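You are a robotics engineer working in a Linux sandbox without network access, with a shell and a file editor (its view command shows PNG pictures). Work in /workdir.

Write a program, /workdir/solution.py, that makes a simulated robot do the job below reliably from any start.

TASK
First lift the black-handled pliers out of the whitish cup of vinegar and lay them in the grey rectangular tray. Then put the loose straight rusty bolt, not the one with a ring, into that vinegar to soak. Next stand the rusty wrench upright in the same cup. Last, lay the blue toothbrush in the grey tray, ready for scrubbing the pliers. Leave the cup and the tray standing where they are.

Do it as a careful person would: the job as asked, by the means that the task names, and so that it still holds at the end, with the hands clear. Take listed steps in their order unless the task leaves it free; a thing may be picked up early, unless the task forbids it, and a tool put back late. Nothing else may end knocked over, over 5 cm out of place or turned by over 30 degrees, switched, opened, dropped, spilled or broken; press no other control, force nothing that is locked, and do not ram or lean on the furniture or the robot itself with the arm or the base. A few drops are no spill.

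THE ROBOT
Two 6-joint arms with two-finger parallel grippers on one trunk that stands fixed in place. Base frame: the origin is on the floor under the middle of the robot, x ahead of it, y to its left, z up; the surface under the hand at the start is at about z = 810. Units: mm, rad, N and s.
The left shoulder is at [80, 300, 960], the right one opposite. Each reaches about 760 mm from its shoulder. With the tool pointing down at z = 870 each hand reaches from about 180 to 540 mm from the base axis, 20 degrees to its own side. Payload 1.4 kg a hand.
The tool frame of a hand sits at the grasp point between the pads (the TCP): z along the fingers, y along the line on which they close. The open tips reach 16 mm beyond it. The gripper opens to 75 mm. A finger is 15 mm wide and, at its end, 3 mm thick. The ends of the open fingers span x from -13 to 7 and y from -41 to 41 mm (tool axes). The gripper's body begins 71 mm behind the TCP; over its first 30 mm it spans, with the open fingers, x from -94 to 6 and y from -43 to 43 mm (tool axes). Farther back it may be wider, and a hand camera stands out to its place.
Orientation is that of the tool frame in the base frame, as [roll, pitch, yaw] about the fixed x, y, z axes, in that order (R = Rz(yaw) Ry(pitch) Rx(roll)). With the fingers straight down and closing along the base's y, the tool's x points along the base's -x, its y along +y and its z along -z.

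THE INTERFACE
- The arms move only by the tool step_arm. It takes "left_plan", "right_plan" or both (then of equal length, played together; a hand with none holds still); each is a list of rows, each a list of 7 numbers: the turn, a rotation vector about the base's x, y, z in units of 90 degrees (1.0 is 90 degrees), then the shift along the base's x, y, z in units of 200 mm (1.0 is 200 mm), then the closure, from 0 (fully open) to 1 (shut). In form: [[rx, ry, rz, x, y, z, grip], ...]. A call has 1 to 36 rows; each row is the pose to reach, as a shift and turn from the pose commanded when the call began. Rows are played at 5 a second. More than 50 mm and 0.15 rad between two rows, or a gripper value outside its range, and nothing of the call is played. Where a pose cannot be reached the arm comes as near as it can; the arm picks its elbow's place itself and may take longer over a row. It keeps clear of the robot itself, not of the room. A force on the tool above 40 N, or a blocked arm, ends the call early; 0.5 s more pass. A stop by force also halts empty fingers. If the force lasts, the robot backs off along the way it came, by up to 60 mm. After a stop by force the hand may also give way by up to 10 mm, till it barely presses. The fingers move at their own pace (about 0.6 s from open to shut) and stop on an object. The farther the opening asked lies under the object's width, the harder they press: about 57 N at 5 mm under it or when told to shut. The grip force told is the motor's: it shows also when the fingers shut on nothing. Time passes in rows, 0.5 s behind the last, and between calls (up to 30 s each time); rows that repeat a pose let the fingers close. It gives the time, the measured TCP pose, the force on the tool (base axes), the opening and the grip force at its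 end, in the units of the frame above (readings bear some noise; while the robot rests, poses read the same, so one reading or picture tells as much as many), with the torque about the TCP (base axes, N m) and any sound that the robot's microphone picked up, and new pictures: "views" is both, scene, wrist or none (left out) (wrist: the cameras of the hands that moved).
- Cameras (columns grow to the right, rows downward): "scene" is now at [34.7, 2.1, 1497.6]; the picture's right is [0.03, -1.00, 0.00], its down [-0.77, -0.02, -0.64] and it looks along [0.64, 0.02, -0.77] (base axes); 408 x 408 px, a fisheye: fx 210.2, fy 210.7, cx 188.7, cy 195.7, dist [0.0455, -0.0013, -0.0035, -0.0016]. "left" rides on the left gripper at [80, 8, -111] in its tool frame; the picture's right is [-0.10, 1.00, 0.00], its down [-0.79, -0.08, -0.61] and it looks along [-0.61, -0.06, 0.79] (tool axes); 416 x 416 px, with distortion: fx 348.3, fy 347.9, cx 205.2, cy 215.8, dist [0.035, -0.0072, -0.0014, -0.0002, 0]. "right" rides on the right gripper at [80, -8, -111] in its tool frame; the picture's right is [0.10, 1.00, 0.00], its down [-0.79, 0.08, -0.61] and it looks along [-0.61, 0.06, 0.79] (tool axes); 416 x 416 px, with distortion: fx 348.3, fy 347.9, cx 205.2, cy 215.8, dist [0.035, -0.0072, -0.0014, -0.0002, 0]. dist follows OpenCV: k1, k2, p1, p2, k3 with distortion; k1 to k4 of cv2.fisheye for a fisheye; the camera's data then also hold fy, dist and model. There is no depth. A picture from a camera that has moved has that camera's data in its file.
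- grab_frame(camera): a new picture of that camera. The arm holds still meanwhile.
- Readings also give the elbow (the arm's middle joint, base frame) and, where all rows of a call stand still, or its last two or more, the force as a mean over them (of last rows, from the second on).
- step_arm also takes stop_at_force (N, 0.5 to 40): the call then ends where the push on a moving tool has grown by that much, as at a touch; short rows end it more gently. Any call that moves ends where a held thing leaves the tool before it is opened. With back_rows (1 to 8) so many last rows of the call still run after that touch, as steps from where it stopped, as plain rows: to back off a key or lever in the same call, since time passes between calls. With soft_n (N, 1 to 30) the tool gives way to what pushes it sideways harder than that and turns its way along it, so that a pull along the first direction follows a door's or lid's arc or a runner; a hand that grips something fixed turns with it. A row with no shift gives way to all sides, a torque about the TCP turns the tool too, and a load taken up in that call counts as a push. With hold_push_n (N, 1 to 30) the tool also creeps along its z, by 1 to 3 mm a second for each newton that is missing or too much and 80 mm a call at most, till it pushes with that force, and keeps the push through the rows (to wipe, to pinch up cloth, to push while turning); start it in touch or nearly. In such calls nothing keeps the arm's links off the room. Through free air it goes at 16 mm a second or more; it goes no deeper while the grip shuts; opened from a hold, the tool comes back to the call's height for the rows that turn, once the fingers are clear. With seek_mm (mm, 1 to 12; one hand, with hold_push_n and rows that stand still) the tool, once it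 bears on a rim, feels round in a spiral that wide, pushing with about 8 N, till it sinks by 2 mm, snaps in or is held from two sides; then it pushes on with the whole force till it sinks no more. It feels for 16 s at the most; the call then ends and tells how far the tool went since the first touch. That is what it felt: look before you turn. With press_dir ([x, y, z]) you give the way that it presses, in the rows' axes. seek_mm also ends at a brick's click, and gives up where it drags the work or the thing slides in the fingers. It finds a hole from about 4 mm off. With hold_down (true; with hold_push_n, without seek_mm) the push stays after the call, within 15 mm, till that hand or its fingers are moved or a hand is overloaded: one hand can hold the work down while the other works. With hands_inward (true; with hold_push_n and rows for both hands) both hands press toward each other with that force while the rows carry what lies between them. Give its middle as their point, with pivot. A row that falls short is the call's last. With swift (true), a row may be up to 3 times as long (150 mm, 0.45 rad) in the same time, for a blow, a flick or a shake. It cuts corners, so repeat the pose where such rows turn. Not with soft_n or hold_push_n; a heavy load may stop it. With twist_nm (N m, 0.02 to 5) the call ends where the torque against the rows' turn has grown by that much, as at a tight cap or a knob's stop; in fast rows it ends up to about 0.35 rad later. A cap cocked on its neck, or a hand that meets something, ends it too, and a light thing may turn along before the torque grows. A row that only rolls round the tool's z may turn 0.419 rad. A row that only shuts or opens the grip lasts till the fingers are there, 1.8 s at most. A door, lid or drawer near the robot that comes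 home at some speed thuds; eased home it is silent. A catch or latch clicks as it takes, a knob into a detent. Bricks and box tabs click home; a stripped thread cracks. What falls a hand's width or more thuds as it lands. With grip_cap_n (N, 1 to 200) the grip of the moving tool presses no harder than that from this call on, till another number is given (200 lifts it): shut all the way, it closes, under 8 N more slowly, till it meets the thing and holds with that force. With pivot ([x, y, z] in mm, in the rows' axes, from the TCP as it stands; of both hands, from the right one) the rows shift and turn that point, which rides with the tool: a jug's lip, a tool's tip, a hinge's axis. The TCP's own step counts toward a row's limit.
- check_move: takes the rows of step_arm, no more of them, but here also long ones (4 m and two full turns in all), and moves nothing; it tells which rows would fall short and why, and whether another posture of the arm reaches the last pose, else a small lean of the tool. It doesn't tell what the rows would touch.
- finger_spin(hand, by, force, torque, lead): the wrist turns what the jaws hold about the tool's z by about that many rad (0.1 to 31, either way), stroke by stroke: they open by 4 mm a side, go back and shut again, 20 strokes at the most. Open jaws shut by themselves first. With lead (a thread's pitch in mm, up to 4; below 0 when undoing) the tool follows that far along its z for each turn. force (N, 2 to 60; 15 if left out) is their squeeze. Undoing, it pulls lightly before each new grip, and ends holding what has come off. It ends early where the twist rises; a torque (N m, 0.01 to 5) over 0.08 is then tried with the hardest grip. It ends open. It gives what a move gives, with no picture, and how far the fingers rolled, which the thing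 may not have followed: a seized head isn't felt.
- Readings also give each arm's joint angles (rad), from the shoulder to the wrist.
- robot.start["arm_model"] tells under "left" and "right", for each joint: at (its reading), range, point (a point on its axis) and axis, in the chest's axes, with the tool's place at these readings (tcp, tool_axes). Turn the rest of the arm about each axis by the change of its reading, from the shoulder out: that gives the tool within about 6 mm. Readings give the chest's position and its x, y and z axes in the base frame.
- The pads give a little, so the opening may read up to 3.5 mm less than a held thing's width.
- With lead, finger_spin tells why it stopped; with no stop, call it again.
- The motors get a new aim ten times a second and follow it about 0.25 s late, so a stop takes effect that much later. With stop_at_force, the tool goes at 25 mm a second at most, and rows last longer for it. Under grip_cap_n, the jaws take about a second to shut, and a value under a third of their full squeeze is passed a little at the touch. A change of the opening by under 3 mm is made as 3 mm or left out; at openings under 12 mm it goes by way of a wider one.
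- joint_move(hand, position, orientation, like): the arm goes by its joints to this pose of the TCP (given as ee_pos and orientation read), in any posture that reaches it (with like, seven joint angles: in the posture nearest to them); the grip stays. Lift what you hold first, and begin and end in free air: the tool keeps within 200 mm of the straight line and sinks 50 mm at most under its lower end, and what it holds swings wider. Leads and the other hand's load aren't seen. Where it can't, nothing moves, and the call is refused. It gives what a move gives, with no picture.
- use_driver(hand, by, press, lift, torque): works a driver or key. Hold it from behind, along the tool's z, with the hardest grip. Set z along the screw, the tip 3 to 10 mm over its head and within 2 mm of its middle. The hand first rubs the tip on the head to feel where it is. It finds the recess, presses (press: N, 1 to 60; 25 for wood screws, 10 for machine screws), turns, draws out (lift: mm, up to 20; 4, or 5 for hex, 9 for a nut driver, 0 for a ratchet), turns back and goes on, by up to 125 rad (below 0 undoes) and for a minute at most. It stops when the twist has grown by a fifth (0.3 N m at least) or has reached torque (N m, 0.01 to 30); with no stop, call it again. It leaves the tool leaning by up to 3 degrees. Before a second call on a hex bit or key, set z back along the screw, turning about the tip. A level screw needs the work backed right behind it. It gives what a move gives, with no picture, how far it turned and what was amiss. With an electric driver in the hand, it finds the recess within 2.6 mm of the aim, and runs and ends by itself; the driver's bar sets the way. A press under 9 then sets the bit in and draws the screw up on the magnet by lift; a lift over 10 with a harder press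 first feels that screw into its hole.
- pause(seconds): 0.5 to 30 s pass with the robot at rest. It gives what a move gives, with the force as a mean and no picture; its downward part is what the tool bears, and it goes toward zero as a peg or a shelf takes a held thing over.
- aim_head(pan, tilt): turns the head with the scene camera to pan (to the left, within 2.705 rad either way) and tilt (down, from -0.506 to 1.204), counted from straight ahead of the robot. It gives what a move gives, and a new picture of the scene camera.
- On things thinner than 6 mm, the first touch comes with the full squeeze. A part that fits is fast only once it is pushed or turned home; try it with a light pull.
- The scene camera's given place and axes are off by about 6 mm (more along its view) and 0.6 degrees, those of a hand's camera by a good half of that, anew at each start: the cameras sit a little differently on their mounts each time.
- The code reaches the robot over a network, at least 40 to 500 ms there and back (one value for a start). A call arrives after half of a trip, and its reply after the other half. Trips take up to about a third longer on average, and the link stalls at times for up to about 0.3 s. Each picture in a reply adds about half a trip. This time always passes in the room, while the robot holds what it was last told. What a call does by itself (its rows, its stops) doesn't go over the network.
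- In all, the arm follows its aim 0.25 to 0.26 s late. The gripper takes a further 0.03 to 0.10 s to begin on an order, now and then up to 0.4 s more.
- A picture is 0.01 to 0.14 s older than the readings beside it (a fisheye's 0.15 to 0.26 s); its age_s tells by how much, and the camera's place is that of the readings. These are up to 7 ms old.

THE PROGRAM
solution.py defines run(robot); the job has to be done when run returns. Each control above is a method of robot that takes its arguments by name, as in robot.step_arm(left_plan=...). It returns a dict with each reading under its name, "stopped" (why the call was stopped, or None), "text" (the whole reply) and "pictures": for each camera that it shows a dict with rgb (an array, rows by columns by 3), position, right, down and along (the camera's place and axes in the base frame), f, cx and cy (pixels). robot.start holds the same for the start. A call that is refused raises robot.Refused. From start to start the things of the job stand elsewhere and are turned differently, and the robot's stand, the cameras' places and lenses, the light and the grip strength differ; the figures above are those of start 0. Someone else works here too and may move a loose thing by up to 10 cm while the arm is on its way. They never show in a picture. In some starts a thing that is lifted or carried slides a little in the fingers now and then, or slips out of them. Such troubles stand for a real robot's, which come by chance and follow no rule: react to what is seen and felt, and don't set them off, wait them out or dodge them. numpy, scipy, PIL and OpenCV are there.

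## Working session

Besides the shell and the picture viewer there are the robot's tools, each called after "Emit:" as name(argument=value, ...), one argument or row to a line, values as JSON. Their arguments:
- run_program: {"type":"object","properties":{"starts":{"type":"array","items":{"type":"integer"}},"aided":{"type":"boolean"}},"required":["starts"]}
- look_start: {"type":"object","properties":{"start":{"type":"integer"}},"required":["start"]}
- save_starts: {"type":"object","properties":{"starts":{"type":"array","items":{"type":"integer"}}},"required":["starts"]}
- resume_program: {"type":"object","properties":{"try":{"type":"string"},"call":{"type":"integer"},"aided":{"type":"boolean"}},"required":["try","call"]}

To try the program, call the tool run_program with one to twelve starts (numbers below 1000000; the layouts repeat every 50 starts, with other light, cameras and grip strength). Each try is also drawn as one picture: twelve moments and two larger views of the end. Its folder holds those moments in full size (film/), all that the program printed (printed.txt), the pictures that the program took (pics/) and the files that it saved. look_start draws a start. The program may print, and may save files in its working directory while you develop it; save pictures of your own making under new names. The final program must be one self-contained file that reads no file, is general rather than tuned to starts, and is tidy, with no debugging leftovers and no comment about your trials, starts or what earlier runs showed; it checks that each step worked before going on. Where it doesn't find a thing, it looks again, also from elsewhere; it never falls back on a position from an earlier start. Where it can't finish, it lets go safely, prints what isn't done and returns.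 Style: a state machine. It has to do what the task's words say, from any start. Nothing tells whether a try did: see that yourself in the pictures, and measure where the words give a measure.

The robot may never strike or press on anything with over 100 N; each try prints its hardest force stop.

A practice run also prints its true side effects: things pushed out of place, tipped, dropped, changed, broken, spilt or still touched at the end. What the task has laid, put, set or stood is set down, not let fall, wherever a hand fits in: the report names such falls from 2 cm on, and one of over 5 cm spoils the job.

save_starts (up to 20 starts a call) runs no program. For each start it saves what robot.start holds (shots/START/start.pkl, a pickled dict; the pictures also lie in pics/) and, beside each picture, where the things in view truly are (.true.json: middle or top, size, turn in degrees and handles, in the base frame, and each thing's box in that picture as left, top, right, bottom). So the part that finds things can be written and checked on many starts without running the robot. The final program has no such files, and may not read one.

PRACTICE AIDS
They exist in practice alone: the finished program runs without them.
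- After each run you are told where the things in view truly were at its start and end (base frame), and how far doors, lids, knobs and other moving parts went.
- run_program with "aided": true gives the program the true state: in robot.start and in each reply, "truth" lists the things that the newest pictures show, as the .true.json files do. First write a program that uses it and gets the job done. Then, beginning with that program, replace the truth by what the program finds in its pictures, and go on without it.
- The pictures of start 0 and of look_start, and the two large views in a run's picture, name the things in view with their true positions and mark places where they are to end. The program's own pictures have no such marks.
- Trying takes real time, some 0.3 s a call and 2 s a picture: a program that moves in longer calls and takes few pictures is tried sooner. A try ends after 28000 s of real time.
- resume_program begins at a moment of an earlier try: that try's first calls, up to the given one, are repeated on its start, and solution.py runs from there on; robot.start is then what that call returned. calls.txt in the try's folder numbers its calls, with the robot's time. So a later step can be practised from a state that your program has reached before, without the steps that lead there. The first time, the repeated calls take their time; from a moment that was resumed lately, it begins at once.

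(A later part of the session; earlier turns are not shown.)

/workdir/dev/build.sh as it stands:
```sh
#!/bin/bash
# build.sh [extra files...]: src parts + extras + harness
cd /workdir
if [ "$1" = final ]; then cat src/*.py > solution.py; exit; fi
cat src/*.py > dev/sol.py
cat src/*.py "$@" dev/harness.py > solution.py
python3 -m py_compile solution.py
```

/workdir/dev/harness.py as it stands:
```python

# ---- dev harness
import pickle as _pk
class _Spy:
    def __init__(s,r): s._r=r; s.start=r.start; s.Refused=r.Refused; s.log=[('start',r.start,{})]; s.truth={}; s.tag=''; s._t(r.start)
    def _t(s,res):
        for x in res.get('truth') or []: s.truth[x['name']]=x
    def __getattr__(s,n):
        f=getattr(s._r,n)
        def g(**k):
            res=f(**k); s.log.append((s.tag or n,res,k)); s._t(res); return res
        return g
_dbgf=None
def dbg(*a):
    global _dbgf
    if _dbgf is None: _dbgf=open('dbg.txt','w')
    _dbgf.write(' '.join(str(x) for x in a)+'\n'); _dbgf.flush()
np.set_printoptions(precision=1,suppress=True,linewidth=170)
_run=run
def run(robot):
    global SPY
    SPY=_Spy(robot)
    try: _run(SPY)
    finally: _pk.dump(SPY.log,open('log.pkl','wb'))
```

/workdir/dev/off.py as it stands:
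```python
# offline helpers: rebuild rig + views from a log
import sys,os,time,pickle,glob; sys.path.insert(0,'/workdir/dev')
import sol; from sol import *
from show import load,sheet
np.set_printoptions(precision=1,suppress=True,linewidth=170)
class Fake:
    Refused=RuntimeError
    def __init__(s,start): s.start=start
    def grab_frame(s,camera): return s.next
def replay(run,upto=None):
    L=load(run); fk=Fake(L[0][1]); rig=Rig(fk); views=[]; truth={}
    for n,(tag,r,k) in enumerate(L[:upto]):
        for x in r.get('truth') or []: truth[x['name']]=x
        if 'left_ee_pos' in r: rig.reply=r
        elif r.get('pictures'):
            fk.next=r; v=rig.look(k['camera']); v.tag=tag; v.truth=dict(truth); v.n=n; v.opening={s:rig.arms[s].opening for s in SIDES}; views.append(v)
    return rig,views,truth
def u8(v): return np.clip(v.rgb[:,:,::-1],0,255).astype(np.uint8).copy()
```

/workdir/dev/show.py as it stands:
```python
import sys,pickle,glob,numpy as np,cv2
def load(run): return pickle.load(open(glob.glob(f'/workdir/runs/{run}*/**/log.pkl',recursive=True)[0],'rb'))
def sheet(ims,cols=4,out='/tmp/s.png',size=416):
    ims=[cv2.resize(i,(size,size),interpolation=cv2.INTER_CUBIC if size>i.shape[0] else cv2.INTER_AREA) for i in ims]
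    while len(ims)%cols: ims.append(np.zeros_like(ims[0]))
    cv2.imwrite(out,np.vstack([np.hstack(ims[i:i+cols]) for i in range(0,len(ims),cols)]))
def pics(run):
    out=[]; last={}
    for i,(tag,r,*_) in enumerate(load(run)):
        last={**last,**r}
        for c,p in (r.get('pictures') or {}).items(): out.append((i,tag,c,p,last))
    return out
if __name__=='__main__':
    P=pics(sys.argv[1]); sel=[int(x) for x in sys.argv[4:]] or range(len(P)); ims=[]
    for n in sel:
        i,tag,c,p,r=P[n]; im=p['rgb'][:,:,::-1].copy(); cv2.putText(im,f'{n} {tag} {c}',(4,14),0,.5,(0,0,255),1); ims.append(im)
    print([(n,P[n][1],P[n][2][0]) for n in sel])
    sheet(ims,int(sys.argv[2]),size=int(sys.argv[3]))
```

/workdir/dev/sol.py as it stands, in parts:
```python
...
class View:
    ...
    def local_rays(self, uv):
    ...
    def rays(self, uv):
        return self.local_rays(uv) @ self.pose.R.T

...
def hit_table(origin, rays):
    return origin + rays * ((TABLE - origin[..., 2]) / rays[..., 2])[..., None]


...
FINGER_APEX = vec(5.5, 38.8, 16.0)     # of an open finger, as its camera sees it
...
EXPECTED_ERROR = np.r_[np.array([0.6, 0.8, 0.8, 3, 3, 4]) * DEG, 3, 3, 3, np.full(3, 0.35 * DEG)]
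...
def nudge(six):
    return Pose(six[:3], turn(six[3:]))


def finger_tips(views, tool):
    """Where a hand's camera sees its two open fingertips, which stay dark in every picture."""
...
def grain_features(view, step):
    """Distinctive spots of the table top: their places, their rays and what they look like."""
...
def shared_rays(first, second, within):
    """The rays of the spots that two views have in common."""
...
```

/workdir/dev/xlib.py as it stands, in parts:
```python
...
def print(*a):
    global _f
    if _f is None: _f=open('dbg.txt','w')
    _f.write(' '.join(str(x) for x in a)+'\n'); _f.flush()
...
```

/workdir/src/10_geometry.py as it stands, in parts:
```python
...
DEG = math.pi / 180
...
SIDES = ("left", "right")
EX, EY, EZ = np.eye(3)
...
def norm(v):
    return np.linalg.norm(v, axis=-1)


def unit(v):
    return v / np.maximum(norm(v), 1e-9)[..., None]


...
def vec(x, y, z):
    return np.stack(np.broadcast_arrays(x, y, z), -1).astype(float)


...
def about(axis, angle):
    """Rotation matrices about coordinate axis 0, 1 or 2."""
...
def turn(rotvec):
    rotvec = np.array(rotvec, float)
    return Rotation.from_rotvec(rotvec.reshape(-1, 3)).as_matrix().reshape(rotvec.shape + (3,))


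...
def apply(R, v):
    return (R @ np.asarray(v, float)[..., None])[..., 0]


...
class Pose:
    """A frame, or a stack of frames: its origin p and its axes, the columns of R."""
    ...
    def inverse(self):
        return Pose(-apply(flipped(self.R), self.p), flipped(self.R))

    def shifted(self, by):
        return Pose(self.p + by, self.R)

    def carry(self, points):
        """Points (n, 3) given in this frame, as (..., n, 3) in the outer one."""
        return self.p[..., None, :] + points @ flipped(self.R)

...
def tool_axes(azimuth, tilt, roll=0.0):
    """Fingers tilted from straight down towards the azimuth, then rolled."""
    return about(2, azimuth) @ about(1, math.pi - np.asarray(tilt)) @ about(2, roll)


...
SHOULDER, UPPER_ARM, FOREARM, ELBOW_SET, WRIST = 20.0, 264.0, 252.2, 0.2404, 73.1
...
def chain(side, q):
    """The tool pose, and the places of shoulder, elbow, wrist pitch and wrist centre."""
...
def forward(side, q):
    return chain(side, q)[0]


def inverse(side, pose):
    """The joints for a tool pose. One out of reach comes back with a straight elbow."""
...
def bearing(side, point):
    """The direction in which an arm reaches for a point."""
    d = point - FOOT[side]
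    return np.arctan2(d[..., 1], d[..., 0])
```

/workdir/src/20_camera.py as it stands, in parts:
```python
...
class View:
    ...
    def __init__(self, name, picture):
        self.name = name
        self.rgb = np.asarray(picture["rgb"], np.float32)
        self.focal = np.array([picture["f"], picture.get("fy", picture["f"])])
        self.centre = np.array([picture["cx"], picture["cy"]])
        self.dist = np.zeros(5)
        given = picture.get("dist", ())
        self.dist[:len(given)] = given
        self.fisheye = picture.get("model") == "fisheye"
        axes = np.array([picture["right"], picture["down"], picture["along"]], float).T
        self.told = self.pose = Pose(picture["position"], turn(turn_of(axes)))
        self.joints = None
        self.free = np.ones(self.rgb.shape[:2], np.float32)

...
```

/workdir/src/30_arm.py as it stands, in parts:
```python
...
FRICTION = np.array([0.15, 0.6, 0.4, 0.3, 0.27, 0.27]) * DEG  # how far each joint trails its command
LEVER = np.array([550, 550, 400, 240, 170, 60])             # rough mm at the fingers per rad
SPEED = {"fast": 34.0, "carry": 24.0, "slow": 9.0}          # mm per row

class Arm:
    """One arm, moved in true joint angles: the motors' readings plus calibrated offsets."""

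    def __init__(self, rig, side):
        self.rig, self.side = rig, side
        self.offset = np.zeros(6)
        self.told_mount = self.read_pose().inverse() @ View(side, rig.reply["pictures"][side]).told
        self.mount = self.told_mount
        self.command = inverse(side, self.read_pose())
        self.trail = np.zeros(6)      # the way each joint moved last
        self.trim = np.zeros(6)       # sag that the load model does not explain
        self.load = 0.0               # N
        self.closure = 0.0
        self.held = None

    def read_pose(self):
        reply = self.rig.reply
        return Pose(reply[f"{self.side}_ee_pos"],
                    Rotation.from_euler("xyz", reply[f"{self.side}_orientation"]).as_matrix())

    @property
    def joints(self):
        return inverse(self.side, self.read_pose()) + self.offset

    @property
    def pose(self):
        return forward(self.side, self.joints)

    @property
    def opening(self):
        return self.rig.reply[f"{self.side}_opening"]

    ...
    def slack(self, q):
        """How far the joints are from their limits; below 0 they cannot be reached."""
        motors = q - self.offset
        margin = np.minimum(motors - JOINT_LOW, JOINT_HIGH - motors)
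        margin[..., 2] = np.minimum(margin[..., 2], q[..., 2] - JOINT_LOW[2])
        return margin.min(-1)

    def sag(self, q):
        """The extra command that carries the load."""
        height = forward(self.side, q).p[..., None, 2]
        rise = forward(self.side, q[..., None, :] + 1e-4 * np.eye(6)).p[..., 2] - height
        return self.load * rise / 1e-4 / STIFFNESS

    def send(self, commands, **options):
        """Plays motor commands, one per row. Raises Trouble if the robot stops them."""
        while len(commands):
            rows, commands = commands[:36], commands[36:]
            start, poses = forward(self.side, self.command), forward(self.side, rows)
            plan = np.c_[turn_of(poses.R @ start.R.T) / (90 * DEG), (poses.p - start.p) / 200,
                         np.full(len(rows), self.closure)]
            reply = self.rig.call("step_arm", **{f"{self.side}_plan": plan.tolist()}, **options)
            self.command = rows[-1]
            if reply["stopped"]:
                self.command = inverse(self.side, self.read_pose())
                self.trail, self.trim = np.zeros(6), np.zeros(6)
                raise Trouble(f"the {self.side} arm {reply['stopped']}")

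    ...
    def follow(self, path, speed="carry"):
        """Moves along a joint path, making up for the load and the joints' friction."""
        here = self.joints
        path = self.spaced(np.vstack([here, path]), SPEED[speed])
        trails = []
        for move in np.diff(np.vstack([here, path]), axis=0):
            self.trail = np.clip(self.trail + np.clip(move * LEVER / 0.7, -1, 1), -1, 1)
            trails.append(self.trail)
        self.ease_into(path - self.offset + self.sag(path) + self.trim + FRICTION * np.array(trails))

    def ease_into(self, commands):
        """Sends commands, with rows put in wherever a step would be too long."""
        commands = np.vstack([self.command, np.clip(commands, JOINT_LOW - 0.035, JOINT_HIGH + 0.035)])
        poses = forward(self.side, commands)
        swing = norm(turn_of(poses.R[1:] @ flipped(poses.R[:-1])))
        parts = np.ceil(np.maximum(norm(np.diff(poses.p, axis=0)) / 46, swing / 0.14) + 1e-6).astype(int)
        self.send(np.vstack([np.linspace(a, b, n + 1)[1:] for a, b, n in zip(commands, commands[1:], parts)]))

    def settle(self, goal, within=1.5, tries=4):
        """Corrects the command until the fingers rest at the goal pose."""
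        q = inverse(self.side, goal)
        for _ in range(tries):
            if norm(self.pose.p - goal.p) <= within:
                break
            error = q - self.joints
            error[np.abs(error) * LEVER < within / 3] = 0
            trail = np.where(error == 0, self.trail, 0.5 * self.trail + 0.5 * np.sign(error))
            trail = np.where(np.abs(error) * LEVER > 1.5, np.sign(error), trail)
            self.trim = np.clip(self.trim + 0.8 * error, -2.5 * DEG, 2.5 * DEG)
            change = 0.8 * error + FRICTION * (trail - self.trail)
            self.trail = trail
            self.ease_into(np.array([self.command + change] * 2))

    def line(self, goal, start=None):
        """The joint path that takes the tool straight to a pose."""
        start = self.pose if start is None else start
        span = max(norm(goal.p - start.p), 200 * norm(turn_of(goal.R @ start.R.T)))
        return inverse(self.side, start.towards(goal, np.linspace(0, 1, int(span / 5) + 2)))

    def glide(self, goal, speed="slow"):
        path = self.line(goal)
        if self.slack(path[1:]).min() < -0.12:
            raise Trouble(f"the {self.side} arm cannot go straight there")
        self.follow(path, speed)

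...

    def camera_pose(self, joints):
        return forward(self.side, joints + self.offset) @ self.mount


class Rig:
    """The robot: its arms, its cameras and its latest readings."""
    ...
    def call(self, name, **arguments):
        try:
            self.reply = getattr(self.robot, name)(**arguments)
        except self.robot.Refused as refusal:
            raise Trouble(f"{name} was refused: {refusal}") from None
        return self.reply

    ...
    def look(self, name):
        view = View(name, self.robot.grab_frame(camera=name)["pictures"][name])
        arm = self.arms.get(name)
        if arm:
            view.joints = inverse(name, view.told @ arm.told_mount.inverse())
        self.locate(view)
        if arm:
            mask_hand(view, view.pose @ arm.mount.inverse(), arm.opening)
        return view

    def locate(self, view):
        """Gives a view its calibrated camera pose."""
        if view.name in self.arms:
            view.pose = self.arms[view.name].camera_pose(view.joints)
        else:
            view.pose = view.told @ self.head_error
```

```bash
cd /workdir; cat > dev/calx.py <<'E'
import sys; sys.path.insert(0,'/workdir/dev')
from off import *
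def data(run):
    f=f'/tmp/cal_{run}.pkl'
    if os.path.exists(f): return pickle.load(open(f,'rb'))
    rig,V,T=replay(run); views=[v for v in V if v.tag=='sweep']
    features = [grain_features(view, 1.0) for view in views]
    pairs = [(i, j, shared_rays(features[i], features[j], 70)) for i, j in itertools.combinations(range(len(views)), 2) if features[i] and features[j]]
    pairs = [(i, j, rays) for i, j, rays in pairs if rays]
    index = np.hstack([np.repeat([[i], [j]], len(rays[0]), 1) for i, j, rays in pairs]); local = np.hstack([rays for _, _, rays in pairs])
    tips={}
    for side, arm in rig.arms.items():
        own = [view for view in views if view.name == side]
        tips[side] = own[0].local_rays(finger_tips(own, own[0].pose @ arm.mount.inverse()))
    d=dict(index=index,local=local,q=np.array([v.joints for v in views]),side=[v.name for v in views],mount={s:a.told_mount for s,a in rig.arms.items()},tips=tips)
    pickle.dump(d,open(f,'wb')); return d
def grav(side,q):
    T,J=chain(side,q); S,E,W,P=np.moveaxis(J,-2,0); Z=about(2,q[...,0]); ay=Z[...,1]; ax=(Z@about(1,q[...,1]+q[...,2]+q[...,3]))[...,0]
    H=P+T.R@vec(5,0,65); g=vec(0,0,-9.81e-3)
    ms=[((S+E)/2,1.2),((E+W)/2,1.0),((W+P)/2,.7),(H,.9)]
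    t=lambda o,a,k:sum((np.cross(c-o,m*g)*a).sum(-1) for c,m in ms[k:])
    return np.stack([0*q[...,0],t(S,ay,0),t(E,ay,1),t(W,ay,2),t(P,ax,3),0*q[...,0]],-1)
def fit(d,tipw=1,h=0,g=0,foc=0,verbose=True):
    isl=np.array([s=='left' for s in d['side']])
    def cams(x):
        p=np.zeros((len(isl),3)); R=np.zeros((len(isl),3,3)); M={}
        for k,s in enumerate(SIDES):
            e=x[12*k:12*k+12]*EXPECTED_ERROR; m=isl==(k==0); M[s]=d['mount'][s]@nudge(e[6:]); q=d['q'][m]
            C=forward(s,q+e[:6]+g*grav(s,q)*np.r_[0,x[25:29],0]*DEG)@M[s]; p[m]=C.p+EZ*x[24]*h; R[m]=C.R
        return Pose(p,R),M
    def mis(x):
        C,M=cams(x); C=C[d['index']]; L=d['local']*np.where(isl[d['index']][...,None],[1,1,1+foc*x[29]],[1,1,1+foc*x[30]])
        s=hit_table(C.p,apply(C.R,L)); return (s[0]-s[1])[:,:2],M
    def res(x):
        gp,M=mis(x); parts=[x,.5*(gp/(1+(gp**2).sum(1,keepdims=True))**.25).ravel()]
        for s in SIDES: parts.append(tipw*(unit(M[s].inverse().carry(FINGER_APEX*[[1,1,1],[1,-1,1]]))-d['tips'][s]).ravel()/.0012)
        return np.concatenate(parts)
    s=least_squares(res,np.zeros(31),max_nfev=60); x=s.x
    e=x[:24].reshape(2,12)*EXPECTED_ERROR/np.r_[[DEG]*6,1,1,1,[DEG]*3]
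    if verbose: print(f'tip{tipw} h{h} g{g} f{foc} mis %.2f'%np.median(norm(mis(x)[0])),s.nfev,'h %.1f'%(x[24]*h),'g',x[25:29]*g*10,'f%',x[29:]*foc*100,'tipres',s.fun[-12:].std().round(1)); print('    ',e[0],e[1])
    return x,cams(x)
if __name__=='__main__':
  for run in sys.argv[1:]:
    d=data(run); print(run)
    fit(d); fit(d,0); fit(d,1,h=10); fit(d,1,g=1); fit(d,1,foc=.02); fit(d,1,10,1,.02)
E
python3 dev/calx.py 010_start1 010_start2
```

```text
010_start1
tip1 h0 g0 f0 mis 2.52 19 h 0.0 g [0. 0. 0. 0.] f% [0. 0.] tipres 3.5
     [-1.1  0.  -0.2 -1.8 -0.7 -1.1  0.3  0.5 -7.6 -0.4 -0.3 -0.2] [-0.6 -0.1  0.2 -0.9 -1.3 -1.8  1.9 -0.8 -0.9 -0.2 -0.4  0.3]
tip0 h0 g0 f0 mis 2.32 20 h 0.0 g [0. 0. 0. 0.] f% [0. 0.] tipres 0.0
     [ -1.4   0.4   0.2  -2.4  -0.7  -1.1   0.4   2.  -11.1  -0.5  -0.2  -0.2] [-0.5 -0.   1.4 -2.  -1.2 -1.1 -0.5  2.2 -5.9 -0.2  0.   0. ]
tip1 h10 g0 f0 mis 2.36 17 h -5.2 g [0. 0. 0. 0.] f% [0. 0.] tipres 3.6
     [-1.  -0.  -1.1 -1.  -0.6 -1.   0.2  0.4 -7.7 -0.5 -0.3 -0.1] [-0.7 -0.3 -0.5 -0.1 -1.4 -1.9  1.9 -0.8 -0.8 -0.3 -0.4  0.3]
tip1 h0 g1 f0 mis 2.11 19 h -0.0 g [ 1.5  3.6 -2.   3.5] f% [0. 0.] tipres 0.9
     [-1.5 -2.3 -0.6 -2.3 -0.6 -1.5  0.   0.7 -4.4 -0.2 -0.3  0.1] [-0.5 -2.8  0.3 -1.3 -1.3 -1.4  1.9 -0.7  2.9 -0.  -0.4  0.2]
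tip1 h0 g0 f0.02 mis 2.38 22 h 0.0 g [-0. -0. -0.  0.] f% [-1.9 -1.7] tipres 0.9
     [-1.2  0.3 -0.3 -1.9 -0.6 -1.3  0.  -0.5 -3.6 -0.7 -0.3  0.1] [-0.6 -0.3  0.9 -1.4 -1.2 -1.6  1.8 -1.6  3.1 -0.4 -0.4  0.3]
tip1 h10 g1 f0.02 mis 2.21 21 h -2.4 g [ 0.9  2.2  0.9 12.4] f% [-0.8 -0.6] tipres 0.7
     [-1.5 -1.5 -0.7 -2.  -0.6 -1.5 -0.   0.4 -3.6 -0.3 -0.3  0.2] [-0.5 -2.1  0.4 -1.2 -1.3 -1.4  1.8 -0.8  3.3 -0.1 -0.4  0.2]
010_start2
tip1 h0 g0 f0 mis 1.72 17 h 0.0 g [0. 0. 0. 0.] f% [0. 0.] tipres 3.9
     [-0.   0.3  0.1  3.  -1.1  1.1  5.1  3.2  1.7 -0.5  0.2  0.1] [ 0.9  0.3  0.1  1.9  1.3  0.6 -0.8  4.9  0.8  0.3 -0.6  0.2]
tip0 h0 g0 f0 mis 1.48 18 h 0.0 g [0. 0. 0. 0.] f% [0. 0.] tipres 0.0
     [-0.3  0.6  0.4  2.5 -1.2  0.9  4.4  4.3 -1.1 -0.5  0.3  0.1] [ 1.1  0.5  0.5  1.5  1.4  1.2 -2.3  5.9 -1.6  0.2 -0.3 -0.1]
tip1 h10 g0 f0 mis 1.62 16 h -4.6 g [0. 0. 0. 0.] f% [0. 0.] tipres 4.0
     [-0.   0.2 -0.7  3.7 -1.   1.1  5.2  3.2  1.5 -0.5  0.2  0.1] [ 0.9  0.1 -0.6  2.6  1.2  0.5 -0.9  5.   0.7  0.3 -0.6  0.2]
tip1 h0 g1 f0 mis 1.40 17 h 0.0 g [  1.2   2.1  -3.2 -27.1] f% [0. 0.] tipres 1.3
     [-0.4 -1.3 -0.2  3.1 -1.2  0.9  5.2  2.5  4.4 -0.6  0.3  0. ] [ 1.1 -1.5 -0.2  2.   1.3  0.7 -0.9  4.1  4.2  0.2 -0.7  0.2]
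tip1 h0 g0 f0.02 mis 1.77 16 h 0.0 g [-0.  0.  0. -0.] f% [-1.3 -1.4] tipres 0.8
     [-0.2  0.4  0.2  2.9 -1.2  1.   5.2  2.5  4.9 -0.6  0.2  0. ] [ 1.   0.2  0.2  2.   1.4  0.5 -1.   4.1  5.1  0.2 -0.6  0.3]
tip1 h10 g1 f0.02 mis 1.47 18 h -5.9 g [ 0.3  0.2  2.9 -6.5] f% [-0.8 -0.9] tipres 0.7
     [-0.4 -0.4 -0.5  3.8 -1.2  0.9  5.2  2.6  5.1 -0.6  0.2  0.1] [ 1.1 -0.6 -0.4  2.7  1.3  0.7 -1.   4.2  5.3  0.2 -0.6  0.3]
```

```bash
cd /workdir; cat > /tmp/a.py <<'E'
from calx import *
for run in ('010_start1','010_start2'):
    d=data(run); x0,(C,M)=fit(d,0.3); isl=np.array([s=='left' for s in d['side']]); n=len(isl)
    def cams(x):
        p=np.zeros((n,3)); R=np.zeros((n,3,3)); dq=x[24:].reshape(n,6)*.3*DEG
        for k,s in enumerate(SIDES):
            e=x[12*k:12*k+12]*EXPECTED_ERROR; m=isl==(k==0); M[s]=d['mount'][s]@nudge(e[6:]); q=d['q'][m]
            C=forward(s,q+e[:6]+dq[m])@M[s]; p[m]=C.p; R[m]=C.R
        return Pose(p,R)
    def mis(x):
        C=cams(x)[d['index']]; s=hit_table(C.p,apply(C.R,d['local'])); return (s[0]-s[1])[:,:2]
    def res(x):
        gp=mis(x); parts=[x,(gp/(1+(gp**2).sum(1,keepdims=True))**.25).ravel()]
        for s in SIDES: parts.append(.3*(unit(M[s].inverse().carry(FINGER_APEX*[[1,1,1],[1,-1,1]]))-d['tips'][s]).ravel()/.0012)
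        return np.concatenate(parts)
    x=least_squares(res,np.r_[x0[:24],np.zeros(6*n)],max_nfev=25).x; print(np.median(norm(mis(x))))
    np.set_printoptions(precision=2)
    for i in range(n):
        prev=d['q'][i-1] if i%7 else inverse(d['side'][i],Pose(vec(250,520*(1 if isl[i] else -1),1020),tool_axes(50*DEG*(1 if isl[i] else -1),15*DEG)))
        print(d['side'][i][0],x[24:].reshape(n,6)[i]*.3,np.round((d['q'][i]-prev)/DEG).astype(int),grav(d['side'][i],d['q'][i])[1:5].round(1))
E
PYTHONPATH=dev python3 /tmp/a.py
```

```text
Traceback (most recent call last):
  File "/tmp/a.py", line 1, in <module>
    from calx import *
  File "/workdir/dev/calx.py", line 2, in <module>
    from off import *
  File "/workdir/dev/off.py", line 3, in <module>
    import sol; from sol import *
    ^^^^^^^^^^
  File "/workdir/dev/sol.py", line 5, in <module>
    import cv2
ModuleNotFoundError: No module named 'cv2'
```

```bash
cd /workdir; echo $PYTHONPATH; cp /tmp/a.py dev/_a.py; python3 dev/_a.py
```

```text
tip0.3 h0 g0 f0 mis 2.33 20 h 0.0 g [0. 0. 0. 0.] f% [0. 0.] tipres 2.2
     [ -1.3   0.4  -0.1  -2.2  -0.7  -1.1   0.1   1.  -10.5  -0.5  -0.2  -0.2] [-0.6 -0.1  1.2 -1.8 -1.3 -1.5  0.8  0.8 -5.  -0.3 -0.3  0.3]
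0.5949974432936834
l [-0.01 -0.05 -0.18 -0.01  0.36 -0.23] [-41  -3  31 -13   1   1] [ 4.5  4.9 -0.  -0. ]
l [ 0.11  0.02 -0.1  -0.07  0.25 -0.07] [ -8  10 -38  14   0   0] [ 6.5  5.5  0.3 -0. ]
l [ 0.04  0.14 -0.19  0.07 -0.2  -0.03] [-28  -3   5 -13  -4  72] [6.4 5.8 0.6 0.1]
l [-0.09 -0.21  0.27  0.04  0.16  0.02] [ 10  16   1 -52  -2  29] [9.3 6.4 1.3 0. ]
l [ 0.15  0.03  0.07  0.1  -0.08  0.3 ] [ -13   10  -38   55    5 -102] [10.   5.7  0.8 -0. ]
l [-0.29  0.   -0.02 -0.05 -0.15  0.04] [  8 -23  33  -2   3 -73] [ 6.9  5.8  0.6 -0.1]
l [ 0.04  0.07  0.12 -0.1  -0.33 -0.03] [-23   2  -5  13  -3  73] [ 6.9  5.4  0.3 -0. ]
r [-0.06 -0.06 -0.29 -0.05 -0.5   0.21] [ 40  -3  31 -13  -1  -1] [ 4.5  4.9 -0.   0. ]
r [-0.1  -0.08 -0.03 -0.18 -0.31  0.2 ] [  9  10 -38  14   1   1] [ 6.5  5.5  0.3 -0. ]
r [-0.01  0.1  -0.1   0.01  0.13  0.08] [ 28  -3   6 -13   3 -73] [ 6.4  5.8  0.6 -0.1]
r [ 0.18 -0.14  0.21  0.08 -0.22 -0.13] [-10  16   1 -52   2 -30] [ 9.3  6.4  1.3 -0. ]
r [-0.15  0.07  0.01  0.13  0.23 -0.23] [ 13  10 -38  55  -5 102] [10.   5.7  0.7  0. ]
r [ 0.11 -0.04  0.06  0.07  0.13 -0.14] [ -8 -24  34  -3  -3  73] [6.8 5.8 0.6 0.1]
r [-0.12  0.19  0.1  -0.07  0.52  0.  ] [ 23   3  -5  14   3 -73] [ 6.8  5.5  0.3 -0. ]
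tip0.3 h0 g0 f0 mis 1.50 17 h 0.0 g [0. 0. 0. 0.] f% [0. 0.] tipres 1.8
     [-0.27  0.57  0.31  2.67 -1.19  0.85  4.76  3.73 -0.56 -0.57  0.25  0.22] [ 1.08  0.46  0.34  1.64  1.35  0.95 -1.6   5.37 -1.16  0.19 -0.46  0.04]
0.42911301678704794
l [-0.03 -0.06 -0.19 -0.17  0.18 -0.07] [-40  -3  31 -13   0   1] [ 4.5  4.9 -0.  -0. ]
l [ 0.05 -0.1  -0.08  0.07  0.21 -0.16] [ -9  10 -38  14   0   0] [ 6.5  5.5  0.3 -0. ]
l [ 0.05  0.08 -0.04 -0.04 -0.05 -0.02] [-27  -3   6 -13  -3  73] [6.4 5.8 0.6 0.1]
l [-0.16  0.04  0.08  0.06  0.15  0.09] [ 10  16   1 -52  -2  30] [9.3 6.4 1.3 0. ]
l [ 0.13 -0.03  0.13  0.15 -0.18  0.1 ] [ -13   10  -38   55    5 -102] [10.   5.7  0.7  0. ]
l [-0.18  0.02  0.08 -0.06 -0.09  0.09] [  7 -24  33  -2   3 -73] [ 6.8  5.8  0.6 -0.1]
l [ 0.12  0.1   0.    0.01 -0.23 -0.03] [-23   3  -6  13  -3  73] [6.9 5.4 0.3 0. ]
r [ 0.    0.01 -0.21 -0.13 -0.24  0.07] [ 41  -3  31 -13   0  -1] [ 4.5  4.9 -0.   0. ]
r [-0.11 -0.08 -0.09  0.11 -0.21  0.09] [  9  10 -38  14   0   0] [ 6.4  5.5  0.3 -0. ]
r [-0.01 -0.03  0.1  -0.19  0.14  0.07] [ 27  -3   5 -13   3 -73] [ 6.4  5.8  0.6 -0.1]
r [ 0.23  0.04 -0.03  0.04 -0.02 -0.09] [ -9  16   1 -51   2 -29] [ 9.3  6.4  1.3 -0. ]
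r [-0.07  0.02  0.15  0.09  0.22 -0.1 ] [ 13  11 -39  54  -5 102] [10.1  5.7  0.7  0. ]
r [ 0.28 -0.03  0.09  0.03 -0.06  0.01] [ -8 -25  34  -3  -3  73] [6.7 5.8 0.6 0.1]
r [-0.14  0.08 -0.01  0.06  0.18 -0.05] [ 23   3  -5  13   3 -73] [ 6.9  5.5  0.3 -0. ]
```

```bash
cd /workdir; cat > dev/_a.py <<'E'
from calx import *
np.set_printoptions(precision=2)
for run in ('010_start1','010_start2'):
    d=data(run); isl=np.array([s=='left' for s in d['side']]); n=len(isl)
    S=np.zeros((n,6)); G=np.zeros((n,6))
    for i in range(n):
        prev=d['q'][i-1] if i%7 else inverse(d['side'][i],Pose(vec(250,520*(1 if isl[i] else -1),1020),tool_axes(50*DEG*(1 if isl[i] else -1),15*DEG)))
        dq=(d['q'][i]-prev)/DEG; S[i]=np.where(abs(dq)>1.5,np.sign(dq),0); G[i]=grav(d['side'][i],d['q'][i])
    for wb,wg,wf in ((1,0,0),(1,1,0),(1,0,1),(1,1,1)):
        M={}
        def cams(x):
            p=np.zeros((n,3)); R=np.zeros((n,3,3)); dq=(-wb*x[24:30]*S*.3+wg*x[30:36]*G*[0,.1,.1,.5,.5,0])*DEG
            for k,s in enumerate(SIDES):
                e=x[12*k:12*k+12]*EXPECTED_ERROR; m=isl==(k==0); M[s]=d['mount'][s]@nudge(e[6:]); q=d['q'][m]
                C=forward(s,q+e[:6]+dq[m])@M[s]; p[m]=C.p; R[m]=C.R
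            return Pose(p,R)
        def mis(x):
            C=cams(x)[d['index']]; L=d['local']*np.where(isl[d['index']][...,None],[1,1,1+wf*.01*x[36]],[1,1,1+wf*.01*x[37]]); s=hit_table(C.p,apply(C.R,L)); return (s[0]-s[1])[:,:2]
        def res(x):
            gp=mis(x); parts=[x,.5*(gp/(1+(gp**2).sum(1,keepdims=True))**.25).ravel()]
            for s in SIDES: parts.append(.3*(unit(M[s].inverse().carry(FINGER_APEX*[[1,1,1],[1,-1,1]]))-d['tips'][s]).ravel()/.0012)
            return np.concatenate(parts)
        r=least_squares(res,np.zeros(38),max_nfev=25); x=r.x; print(run,'mis %.2f'%np.median(norm(mis(x))),'b',x[24:30]*.3,'g',x[30:36]*[0,.1,.1,.5,.5,0],'f',x[36:],'tip',r.fun[-12:].std()/.3)
        e=x[:24].reshape(2,12)*EXPECTED_ERROR/np.r_[[DEG]*6,1,1,1,[DEG]*3]; print('    ',e.round(1).tolist())
E
python3 dev/_a.py
```

```text
010_start1 mis 1.18 b [ 0.17 -0.16 -0.23 -0.22  0.06  0.03] g [0. 0. 0. 0. 0. 0.] f [0. 0.] tip 6.009308047874343
     [[-0.8, 0.1, 0.1, -2.2, -0.1, -0.8, -0.2, 2.1, -9.1, -0.4, -0.2, -0.1], [-0.5, 0.0, 0.7, -1.2, -1.2, -1.4, 1.3, 0.7, -1.7, -0.3, -0.2, 0.0]]
010_start1 mis 1.19 b [ 0.14  0.05 -0.01 -0.13  0.15  0.04] g [ 0.    0.09  0.21  0.46 -0.02  0.  ] f [0. 0.] tip 2.4712860210913976
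     [[-1.3, -1.9, 0.4, -2.7, -0.2, -1.0, -0.5, 1.2, -4.9, -0.2, -0.2, 0.1], [-0.5, -2.2, 0.9, -1.6, -1.4, -1.2, 1.2, 0.0, 2.6, -0.1, -0.2, 0.0]]
010_start1 mis 1.19 b [ 0.17 -0.15 -0.21 -0.21  0.06  0.03] g [-0.  0. -0. -0.  0. -0.] f [-0.45 -0.04] tip 5.699411615164421
     [[-0.8, 0.1, 0.1, -2.2, -0.1, -0.8, -0.3, 1.8, -7.7, -0.5, -0.2, -0.0], [-0.5, 0.0, 0.7, -1.3, -1.2, -1.4, 1.2, 0.7, -1.7, -0.3, -0.2, 0.0]]
010_start1 mis 1.11 b [ 0.16  0.01 -0.08 -0.19  0.14  0.08] g [-0.    0.11  0.19  0.55 -0.16 -0.  ] f [0.75 0.88] tip 3.008218916801682
     [[-1.2, -2.2, 0.6, -2.7, -0.1, -1.0, -0.6, 1.3, -6.4, -0.2, -0.2, 0.1], [-0.5, -2.5, 1.2, -1.6, -1.4, -1.2, 1.3, 0.2, 0.5, -0.0, -0.2, -0.0]]
010_start2 mis 0.80 b [ 0.16 -0.19 -0.32 -0.25  0.07  0.02] g [0. 0. 0. 0. 0. 0.] f [0. 0.] tip 5.096690956116165
     [[-0.1, 0.6, -0.0, 3.0, -1.1, 1.3, 5.4, 4.4, 0.3, -0.4, 0.2, -0.0], [0.9, 0.5, -0.0, 2.0, 1.2, 0.8, -1.7, 5.4, 0.6, 0.3, -0.4, 0.0]]
010_start2 mis 0.65 b [ 0.15  0.07  0.03 -0.04  0.1   0.03] g [-0.    0.08  0.14  0.28 -0.22  0.  ] f [0. 0.] tip 1.7017764407017297
     [[-0.3, -0.9, -0.1, 2.9, -1.0, 1.2, 5.5, 3.3, 4.0, -0.3, 0.2, -0.1], [1.0, -1.1, -0.0, 1.9, 1.1, 0.8, -1.8, 4.3, 4.6, 0.4, -0.4, 0.1]]
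010_start2 mis 0.81 b [ 0.16 -0.19 -0.32 -0.25  0.07  0.02] g [-0. -0.  0. -0.  0.  0.] f [-0.24  0.07] tip 4.9102953028157295
     [[-0.1, 0.6, -0.0, 3.0, -1.1, 1.3, 5.5, 4.2, 1.2, -0.5, 0.2, -0.0], [1.0, 0.5, -0.1, 2.0, 1.2, 0.8, -1.7, 5.4, 0.3, 0.3, -0.4, 0.0]]
010_start2 mis 0.61 b [ 0.16  0.06  0.03 -0.04  0.1   0.05] g [-0.    0.09  0.11  0.34 -0.31  0.  ] f [0.38 0.6 ] tip 2.589353568371093
     [[-0.3, -1.1, 0.1, 2.9, -1.0, 1.2, 5.5, 3.3, 3.2, -0.3, 0.2, -0.1], [1.0, -1.3, 0.2, 1.9, 1.1, 0.8, -1.7, 4.5, 2.9, 0.4, -0.4, 0.1]]
```

```bash
cd /workdir; cat > dev/_a.py <<'E'
from off import *
np.set_printoptions(precision=2)
L=load('010_start2'); rig=Rig(Fake(L[0][1])); arm=rig.arms['right']; cmd=forward('right',arm.command); q0=arm.command; r0=arm.joints
for tag,r,k in L[1:]:
    if 'right_plan' in k:
        row=np.array(k['right_plan'][-1]); cmd=Pose(cmd.p+row[3:6]*200,turn(row[:3]*90*DEG)@cmd.R); q=inverse('right',cmd); rig.reply=r
        print(len(k['right_plan']),'dcmd',((q-q0)/DEG).round(1),'moved',((arm.joints-r0)/DEG).round(1),'lag',(q-arm.joints)/DEG); q0=q; r0=arm.joints
E
python3 dev/_a.py
```

```text
4 dcmd [-0.1 -9.9 -3.6 12.8 -0.  -0.1] moved [ 0.  -9.2 -2.6 12.3 -0.1 -0.1] lag [-0.11 -0.64 -1.01  0.43  0.06 -0.  ]
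10 dcmd [-49.  -17.1   5.1  -2.7  -0.4   1.3] moved [-49.  -17.1   3.4  -1.8  -0.2   1.1] lag [-0.16 -0.58  0.62 -0.42 -0.19  0.15]
9 dcmd [ 41.   -3.   31.3 -13.3  -0.3  -1.2] moved [ 40.4  -3.2  31.4 -13.5  -0.4  -0.8] lag [ 0.41 -0.34  0.52 -0.27 -0.06 -0.22]
2 dcmd [ 0.2  1.4  0.1  0.   0.4 -0. ] moved [ 0.3  0.5  0.5 -0.4  0.1 -0. ] lag [ 0.35  0.57  0.06  0.08  0.31 -0.21]
2 dcmd [ 0.  -1.4 -1.1  0.9  0.3  0. ] moved [ 0.2 -0.7 -0.2  0.6  0.2 -0.1] lag [ 0.11 -0.16 -0.87  0.34  0.33 -0.11]
2 dcmd [-0.5  1.5 -0.2 -0.5  0.   0. ] moved [-0.3  1.1 -0.3 -0.4  0.1  0. ] lag [-0.06  0.24 -0.72  0.19  0.21 -0.12]
2 dcmd [ 0.2 -1.8  0.5  0.2 -0.4 -0. ] moved [ 0.  -1.5  0.1  0.  -0.1 -0.1] lag [ 0.12 -0.02 -0.31  0.41 -0.04  0.02]
7 dcmd [  8.7  10.6 -38.6  13.9  -0.1   0. ] moved [  8.8  10.  -38.2  14.    0.    0.1] lag [-0.    0.57 -0.69  0.36 -0.15 -0.07]
2 dcmd [-0.5  0.1  0.4 -0.4  0.   0. ] moved [-0.3  0.4 -0.2  0.1 -0.  -0.1] lag [-0.23  0.32  0.   -0.11 -0.11  0.06]
17 dcmd [ 27.9  -3.6   5.9 -13.2   3.7 -73.2] moved [ 27.4  -2.9   5.7 -13.    3.3 -73. ] lag [ 0.22 -0.34  0.16 -0.27  0.31 -0.15]
2 dcmd [0.1 1.5 0.  0.  0.  0. ] moved [ 0.2  0.8  0.1 -0.1  0.1 -0.1] lag [ 0.2   0.36  0.14 -0.15  0.17 -0.08]
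2 dcmd [-0.  -1.6 -0.   0.  -0.4  0. ] moved [ 0.1 -0.4 -0.2  0.3 -0.  -0.2] lag [ 0.1  -0.78  0.34 -0.46 -0.23  0.08]
8 dcmd [-10.   17.4   0.8 -52.1   2.  -29.1] moved [ -9.7  16.    1.  -51.6   1.6 -28.8] lag [-0.23  0.58  0.2  -0.93  0.15 -0.23]
2 dcmd [-0.1  0.1  0.  -0.6 -0.  -0. ] moved [-0.   0.1  0.1 -0.7  0.   0. ] lag [-0.29  0.58  0.18 -0.83  0.14 -0.25]
17 dcmd [ 13.2  10.5 -38.4  55.6  -5.5 102.7] moved [ 12.6  11.1 -38.6  54.9  -5.4 101.9] lag [ 0.37 -0.    0.34 -0.21  0.02  0.49]
2 dcmd [ 0.2 -1.6  1.6 -0.   0.5  0. ] moved [ 0.3 -0.7  1.5 -0.   0.2  0.1] lag [ 0.31 -1.    0.36 -0.19  0.39  0.4 ]
2 dcmd [-0.   0.7 -1.3  0.   0.3 -0. ] moved [ 0.1 -0.   0.  -0.4  0.2  0. ] lag [ 0.22 -0.29 -0.93  0.21  0.46  0.37]
2 dcmd [-0.2  0.4 -0.5  0.3 -0.  -0. ] moved [-0.1 -0.  -0.  -0.   0.   0.2] lag [ 0.14  0.14 -1.37  0.56  0.43  0.2 ]
2 dcmd [ 0.1  0.3 -0.4  0.3  0.   0. ] moved [ 0.1  0.2 -1.6  1.   0.1  0.1] lag [ 0.11  0.26 -0.21 -0.09  0.31  0.13]
14 dcmd [ -8.  -25.2  34.8  -3.2  -3.6  73.2] moved [ -7.8 -24.5  34.4  -3.2  -3.1  73.1] lag [-0.09 -0.45  0.21 -0.11 -0.13  0.31]
2 dcmd [-0.1  1.5  0.5  0.  -0.2  0. ] moved [-0.2  0.3  0.6 -0.4 -0.3  0.3] lag [ 0.02  0.7   0.09  0.29 -0.03  0.01]
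2 dcmd [ 0.2 -0.   0.   0.9  0.   0. ] moved [ 0.1  0.   0.1  0.7 -0.  -0. ] lag [ 0.17  0.66 -0.03  0.48  0.01  0.03]
2 dcmd [ 0.   0.  -0.5 -0.6 -0.  -0. ] moved [ 0.1  0.1 -0.   0.1  0.  -0.1] lag [ 0.08  0.51 -0.47 -0.16 -0.    0.11]
2 dcmd [-0.1 -1.3 -0.2 -0.6  0.   0. ] moved [-0.1 -0.3 -0.2 -0.6 -0.   0. ] lag [ 0.09 -0.55 -0.48 -0.15  0.02  0.09]
17 dcmd [ 23.4   3.8  -6.1  13.7   3.7 -73.8] moved [ 23.4   2.7  -5.8  13.    3.4 -73.6] lag [ 0.18  0.52 -0.7   0.51  0.31 -0.05]
2 dcmd [-0.2  0.   0.5  0.2 -0.4  0. ] moved [ 0.   0.1  0.1  0.5 -0.  -0.1] lag [-0.05  0.43 -0.24  0.26 -0.06  0.02]
17 dcmd [-95.6 -10.4  10.5  -1.5   0.3   1.2] moved [-95.3  -9.6  10.   -1.3   0.3   1.1] lag [-0.27 -0.43  0.27  0.12 -0.06  0.13]
```

```bash
cd /workdir; python3 - <<'E'
p='/workdir/src/30_arm.py'; s=open(p).read()
s=s.replace('''LEVER = np.array''','''PLAY = np.array([0.16, 0.04, 0.02, 0.0, 0.11, 0.04]) * DEG   # how far each link trails its motor
FLEX = np.array([0, 0.085, 0.14, 0.35, 0, 0]) * DEG          # per N m of the arm's own weight
LEVER = np.array''')
s=s.replace('''class Arm:
    """One arm, moved in true joint angles: the motors' readings plus calibrated offsets."""
''','''def weight_torque(q):
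    """What the arm's own weight does to each joint, in N m."""
    bend = q[..., 1] + q[..., 2]
    wrist = 1.46 * np.sin(bend + q[..., 3])
    elbow = wrist + 5.2 * np.sin(bend - ELBOW_SET)
    return np.stack([0 * bend, elbow + 8.3 * np.sin(q[..., 1]), elbow, wrist, 0 * bend, 0 * bend], -1)


class Arm:
    """One arm, moved in true joint angles: the motors' readings plus their calibrated errors."""
''')
s=s.replace('''        self.offset = np.zeros(6)
''','''        self.offset, self.play, self.flex = np.zeros(6), PLAY, FLEX
''')
s=s.replace('''    @property
    def joints(self):
        return inverse(self.side, self.read_pose()) + self.offset
''','''    def bias(self, q, trail=0.0):
        """How far the true joint angles lie beyond the readings."""
        return self.offset + self.flex * weight_torque(q) - self.play * trail

    @property
    def motors(self):
        return inverse(self.side, self.read_pose())

    @property
    def joints(self):
        motors = self.motors
        return motors + self.bias(motors, self.trail)
''')
s=s.replace("self.command = inverse(side, self.read_pose())","self.command = self.motors")
s=s.replace("self.command = inverse(self.side, self.read_pose())","self.command = self.motors")
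s=s.replace("        motors = q - self.offset\n","        motors = q - self.bias(q)\n")
s=s.replace('''        self.ease_into(path - self.offset + self.sag(path) + self.trim + FRICTION * np.array(trails))
''','''        trails = np.array(trails)
        self.ease_into(path - self.bias(path, trails) + self.sag(path) + self.trim + FRICTION * trails)
''')
a=s.index("    def settle"); b=s.index("    def line")
s=s[:a]+'''    def settle(self, goal, within=2.0, tries=4):
        """Corrects the command until the fingers rest at the goal pose."""
        q = inverse(self.side, goal)
        for _ in range(tries):
            if norm(self.pose.p - goal.p) <= within:
                break
            before, error = self.motors, q - self.joints
            error[np.abs(error) * LEVER < within / 2] = 0
            push, lag = np.sign(error), self.command - before - self.sag(q) - self.trim
            breakaway = np.clip(FRICTION - push * lag, 0.1 * FRICTION, 2 * FRICTION)
            self.ease_into(np.array([self.command + 0.8 * error + push * breakaway] * 2))
            self.trail = np.clip(self.trail + (self.motors - before) / (0.15 * DEG), -1, 1)
            if self.held:
                self.trim = np.clip(self.trim + 0.4 * error, -1.5 * DEG, 1.5 * DEG)

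'''+s[b:]
s=s.replace('''    def camera_pose(self, joints):
        return forward(self.side, joints + self.offset) @ self.mount
''','''    def camera_pose(self, motors, trail):
        return forward(self.side, motors + self.bias(motors, trail)) @ self.mount
''')
s=s.replace('''            view.joints = inverse(name, view.told @ arm.told_mount.inverse())
''','''            view.motors, view.trail = inverse(name, view.told @ arm.told_mount.inverse()), arm.trail
''')
s=s.replace("camera_pose(view.joints)","camera_pose(view.motors, view.trail)")
open(p,'w').write(s)
p='/workdir/src/20_camera.py'; s=open(p).read()
s=s.replace("        self.joints = None\n","        self.motors = self.trail = None\n")
open(p,'w').write(s)
p='/workdir/src/40_calibration.py'; s=open(p).read()
s=s.replace("camera_pose(view.joints)","camera_pose(view.motors, view.trail)")
open(p,'w').write(s)
p='/workdir/dev/harness.py'; s=open(p).read()
s=s.replace("s.log.append((s.tag or n,res,k))","s.log.append((s.tag or n,res,k,_state()))")
s=s.replace("_dbgf=None","""_RIG=[]
_init=Rig.__init__
def _rig_init(self,robot): _init(self,robot); _RIG[:]=[self]
Rig.__init__=_rig_init
def _state():
    return {s:dict(trail=a.trail.copy(),offset=a.offset,play=a.play,flex=a.flex,mount=(a.mount.p,a.mount.R),command=a.command) for s,a in _RIG[0].arms.items()} if _RIG else None
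_dbgf=None""",1).replace("[('start',r.start,{})]","[('start',r.start,{},None)]")
open(p,'w').write(s)
p='/workdir/dev/off.py'; s=open(p).read()
s=s.replace("for n,(tag,r,k) in enumerate(L[:upto]):","""for n,(tag,r,k,st) in enumerate(L[:upto]):
        for side,a in (st or {}).items():
            A=rig.arms[side]; A.trail=a['trail']; A.offset=a['offset']; A.play=a['play']; A.flex=a['flex']; A.mount=Pose(*a['mount'])""")
open(p,'w').write(s)
E
cat > dev/x_sweep.py <<'E'

def park(side):
    s=1 if side=='left' else -1
    return Pose(vec(250,520*s,1020),tool_axes(50*s*DEG,15*DEG))
def run(robot):
    rig=Rig(robot)
    rig.call('aim_head',pan=0.0,tilt=0.9)
    def go(arm,pose):
        arm.follow(np.linspace(arm.joints,inverse(arm.side,pose),30),'fast')
        return arm.pose.p-pose.p
    for arm in rig.arms.values():
        arm.glide(arm.pose.shifted([-30,0,70]),'fast'); go(arm,park(arm.side))
    SPY.tag='scene'; rig.look('scene')
    for side,arm in rig.arms.items():
        s=1 if side=='left' else -1
        for x,y,z,t,r in ((340,360,900,5,-10),(400,260,1020,15,10),(420,170,1030,25,80),(600,160,1040,62,105),(470,50,1030,30,0),(400,100,1030,25,-80),(290,60,1020,15,5)):
            p=vec(x,y*s,z); pose=Pose(p,tool_axes(bearing(side,p),t*DEG,r*s*DEG))
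            assert arm.slack(inverse(side,pose))>0,(x,y,z)
            SPY.tag='sweep'
            e=go(arm,pose); n=len(SPY.log); rig.look(side); 
            arm.settle(pose,1.5); dbg(side,e,'->',arm.pose.p-pose.p,len(SPY.log)-n-1)
        go(arm,park(side))
E
dev/build.sh dev/x_sweep.py
```

```text
(no output)
```

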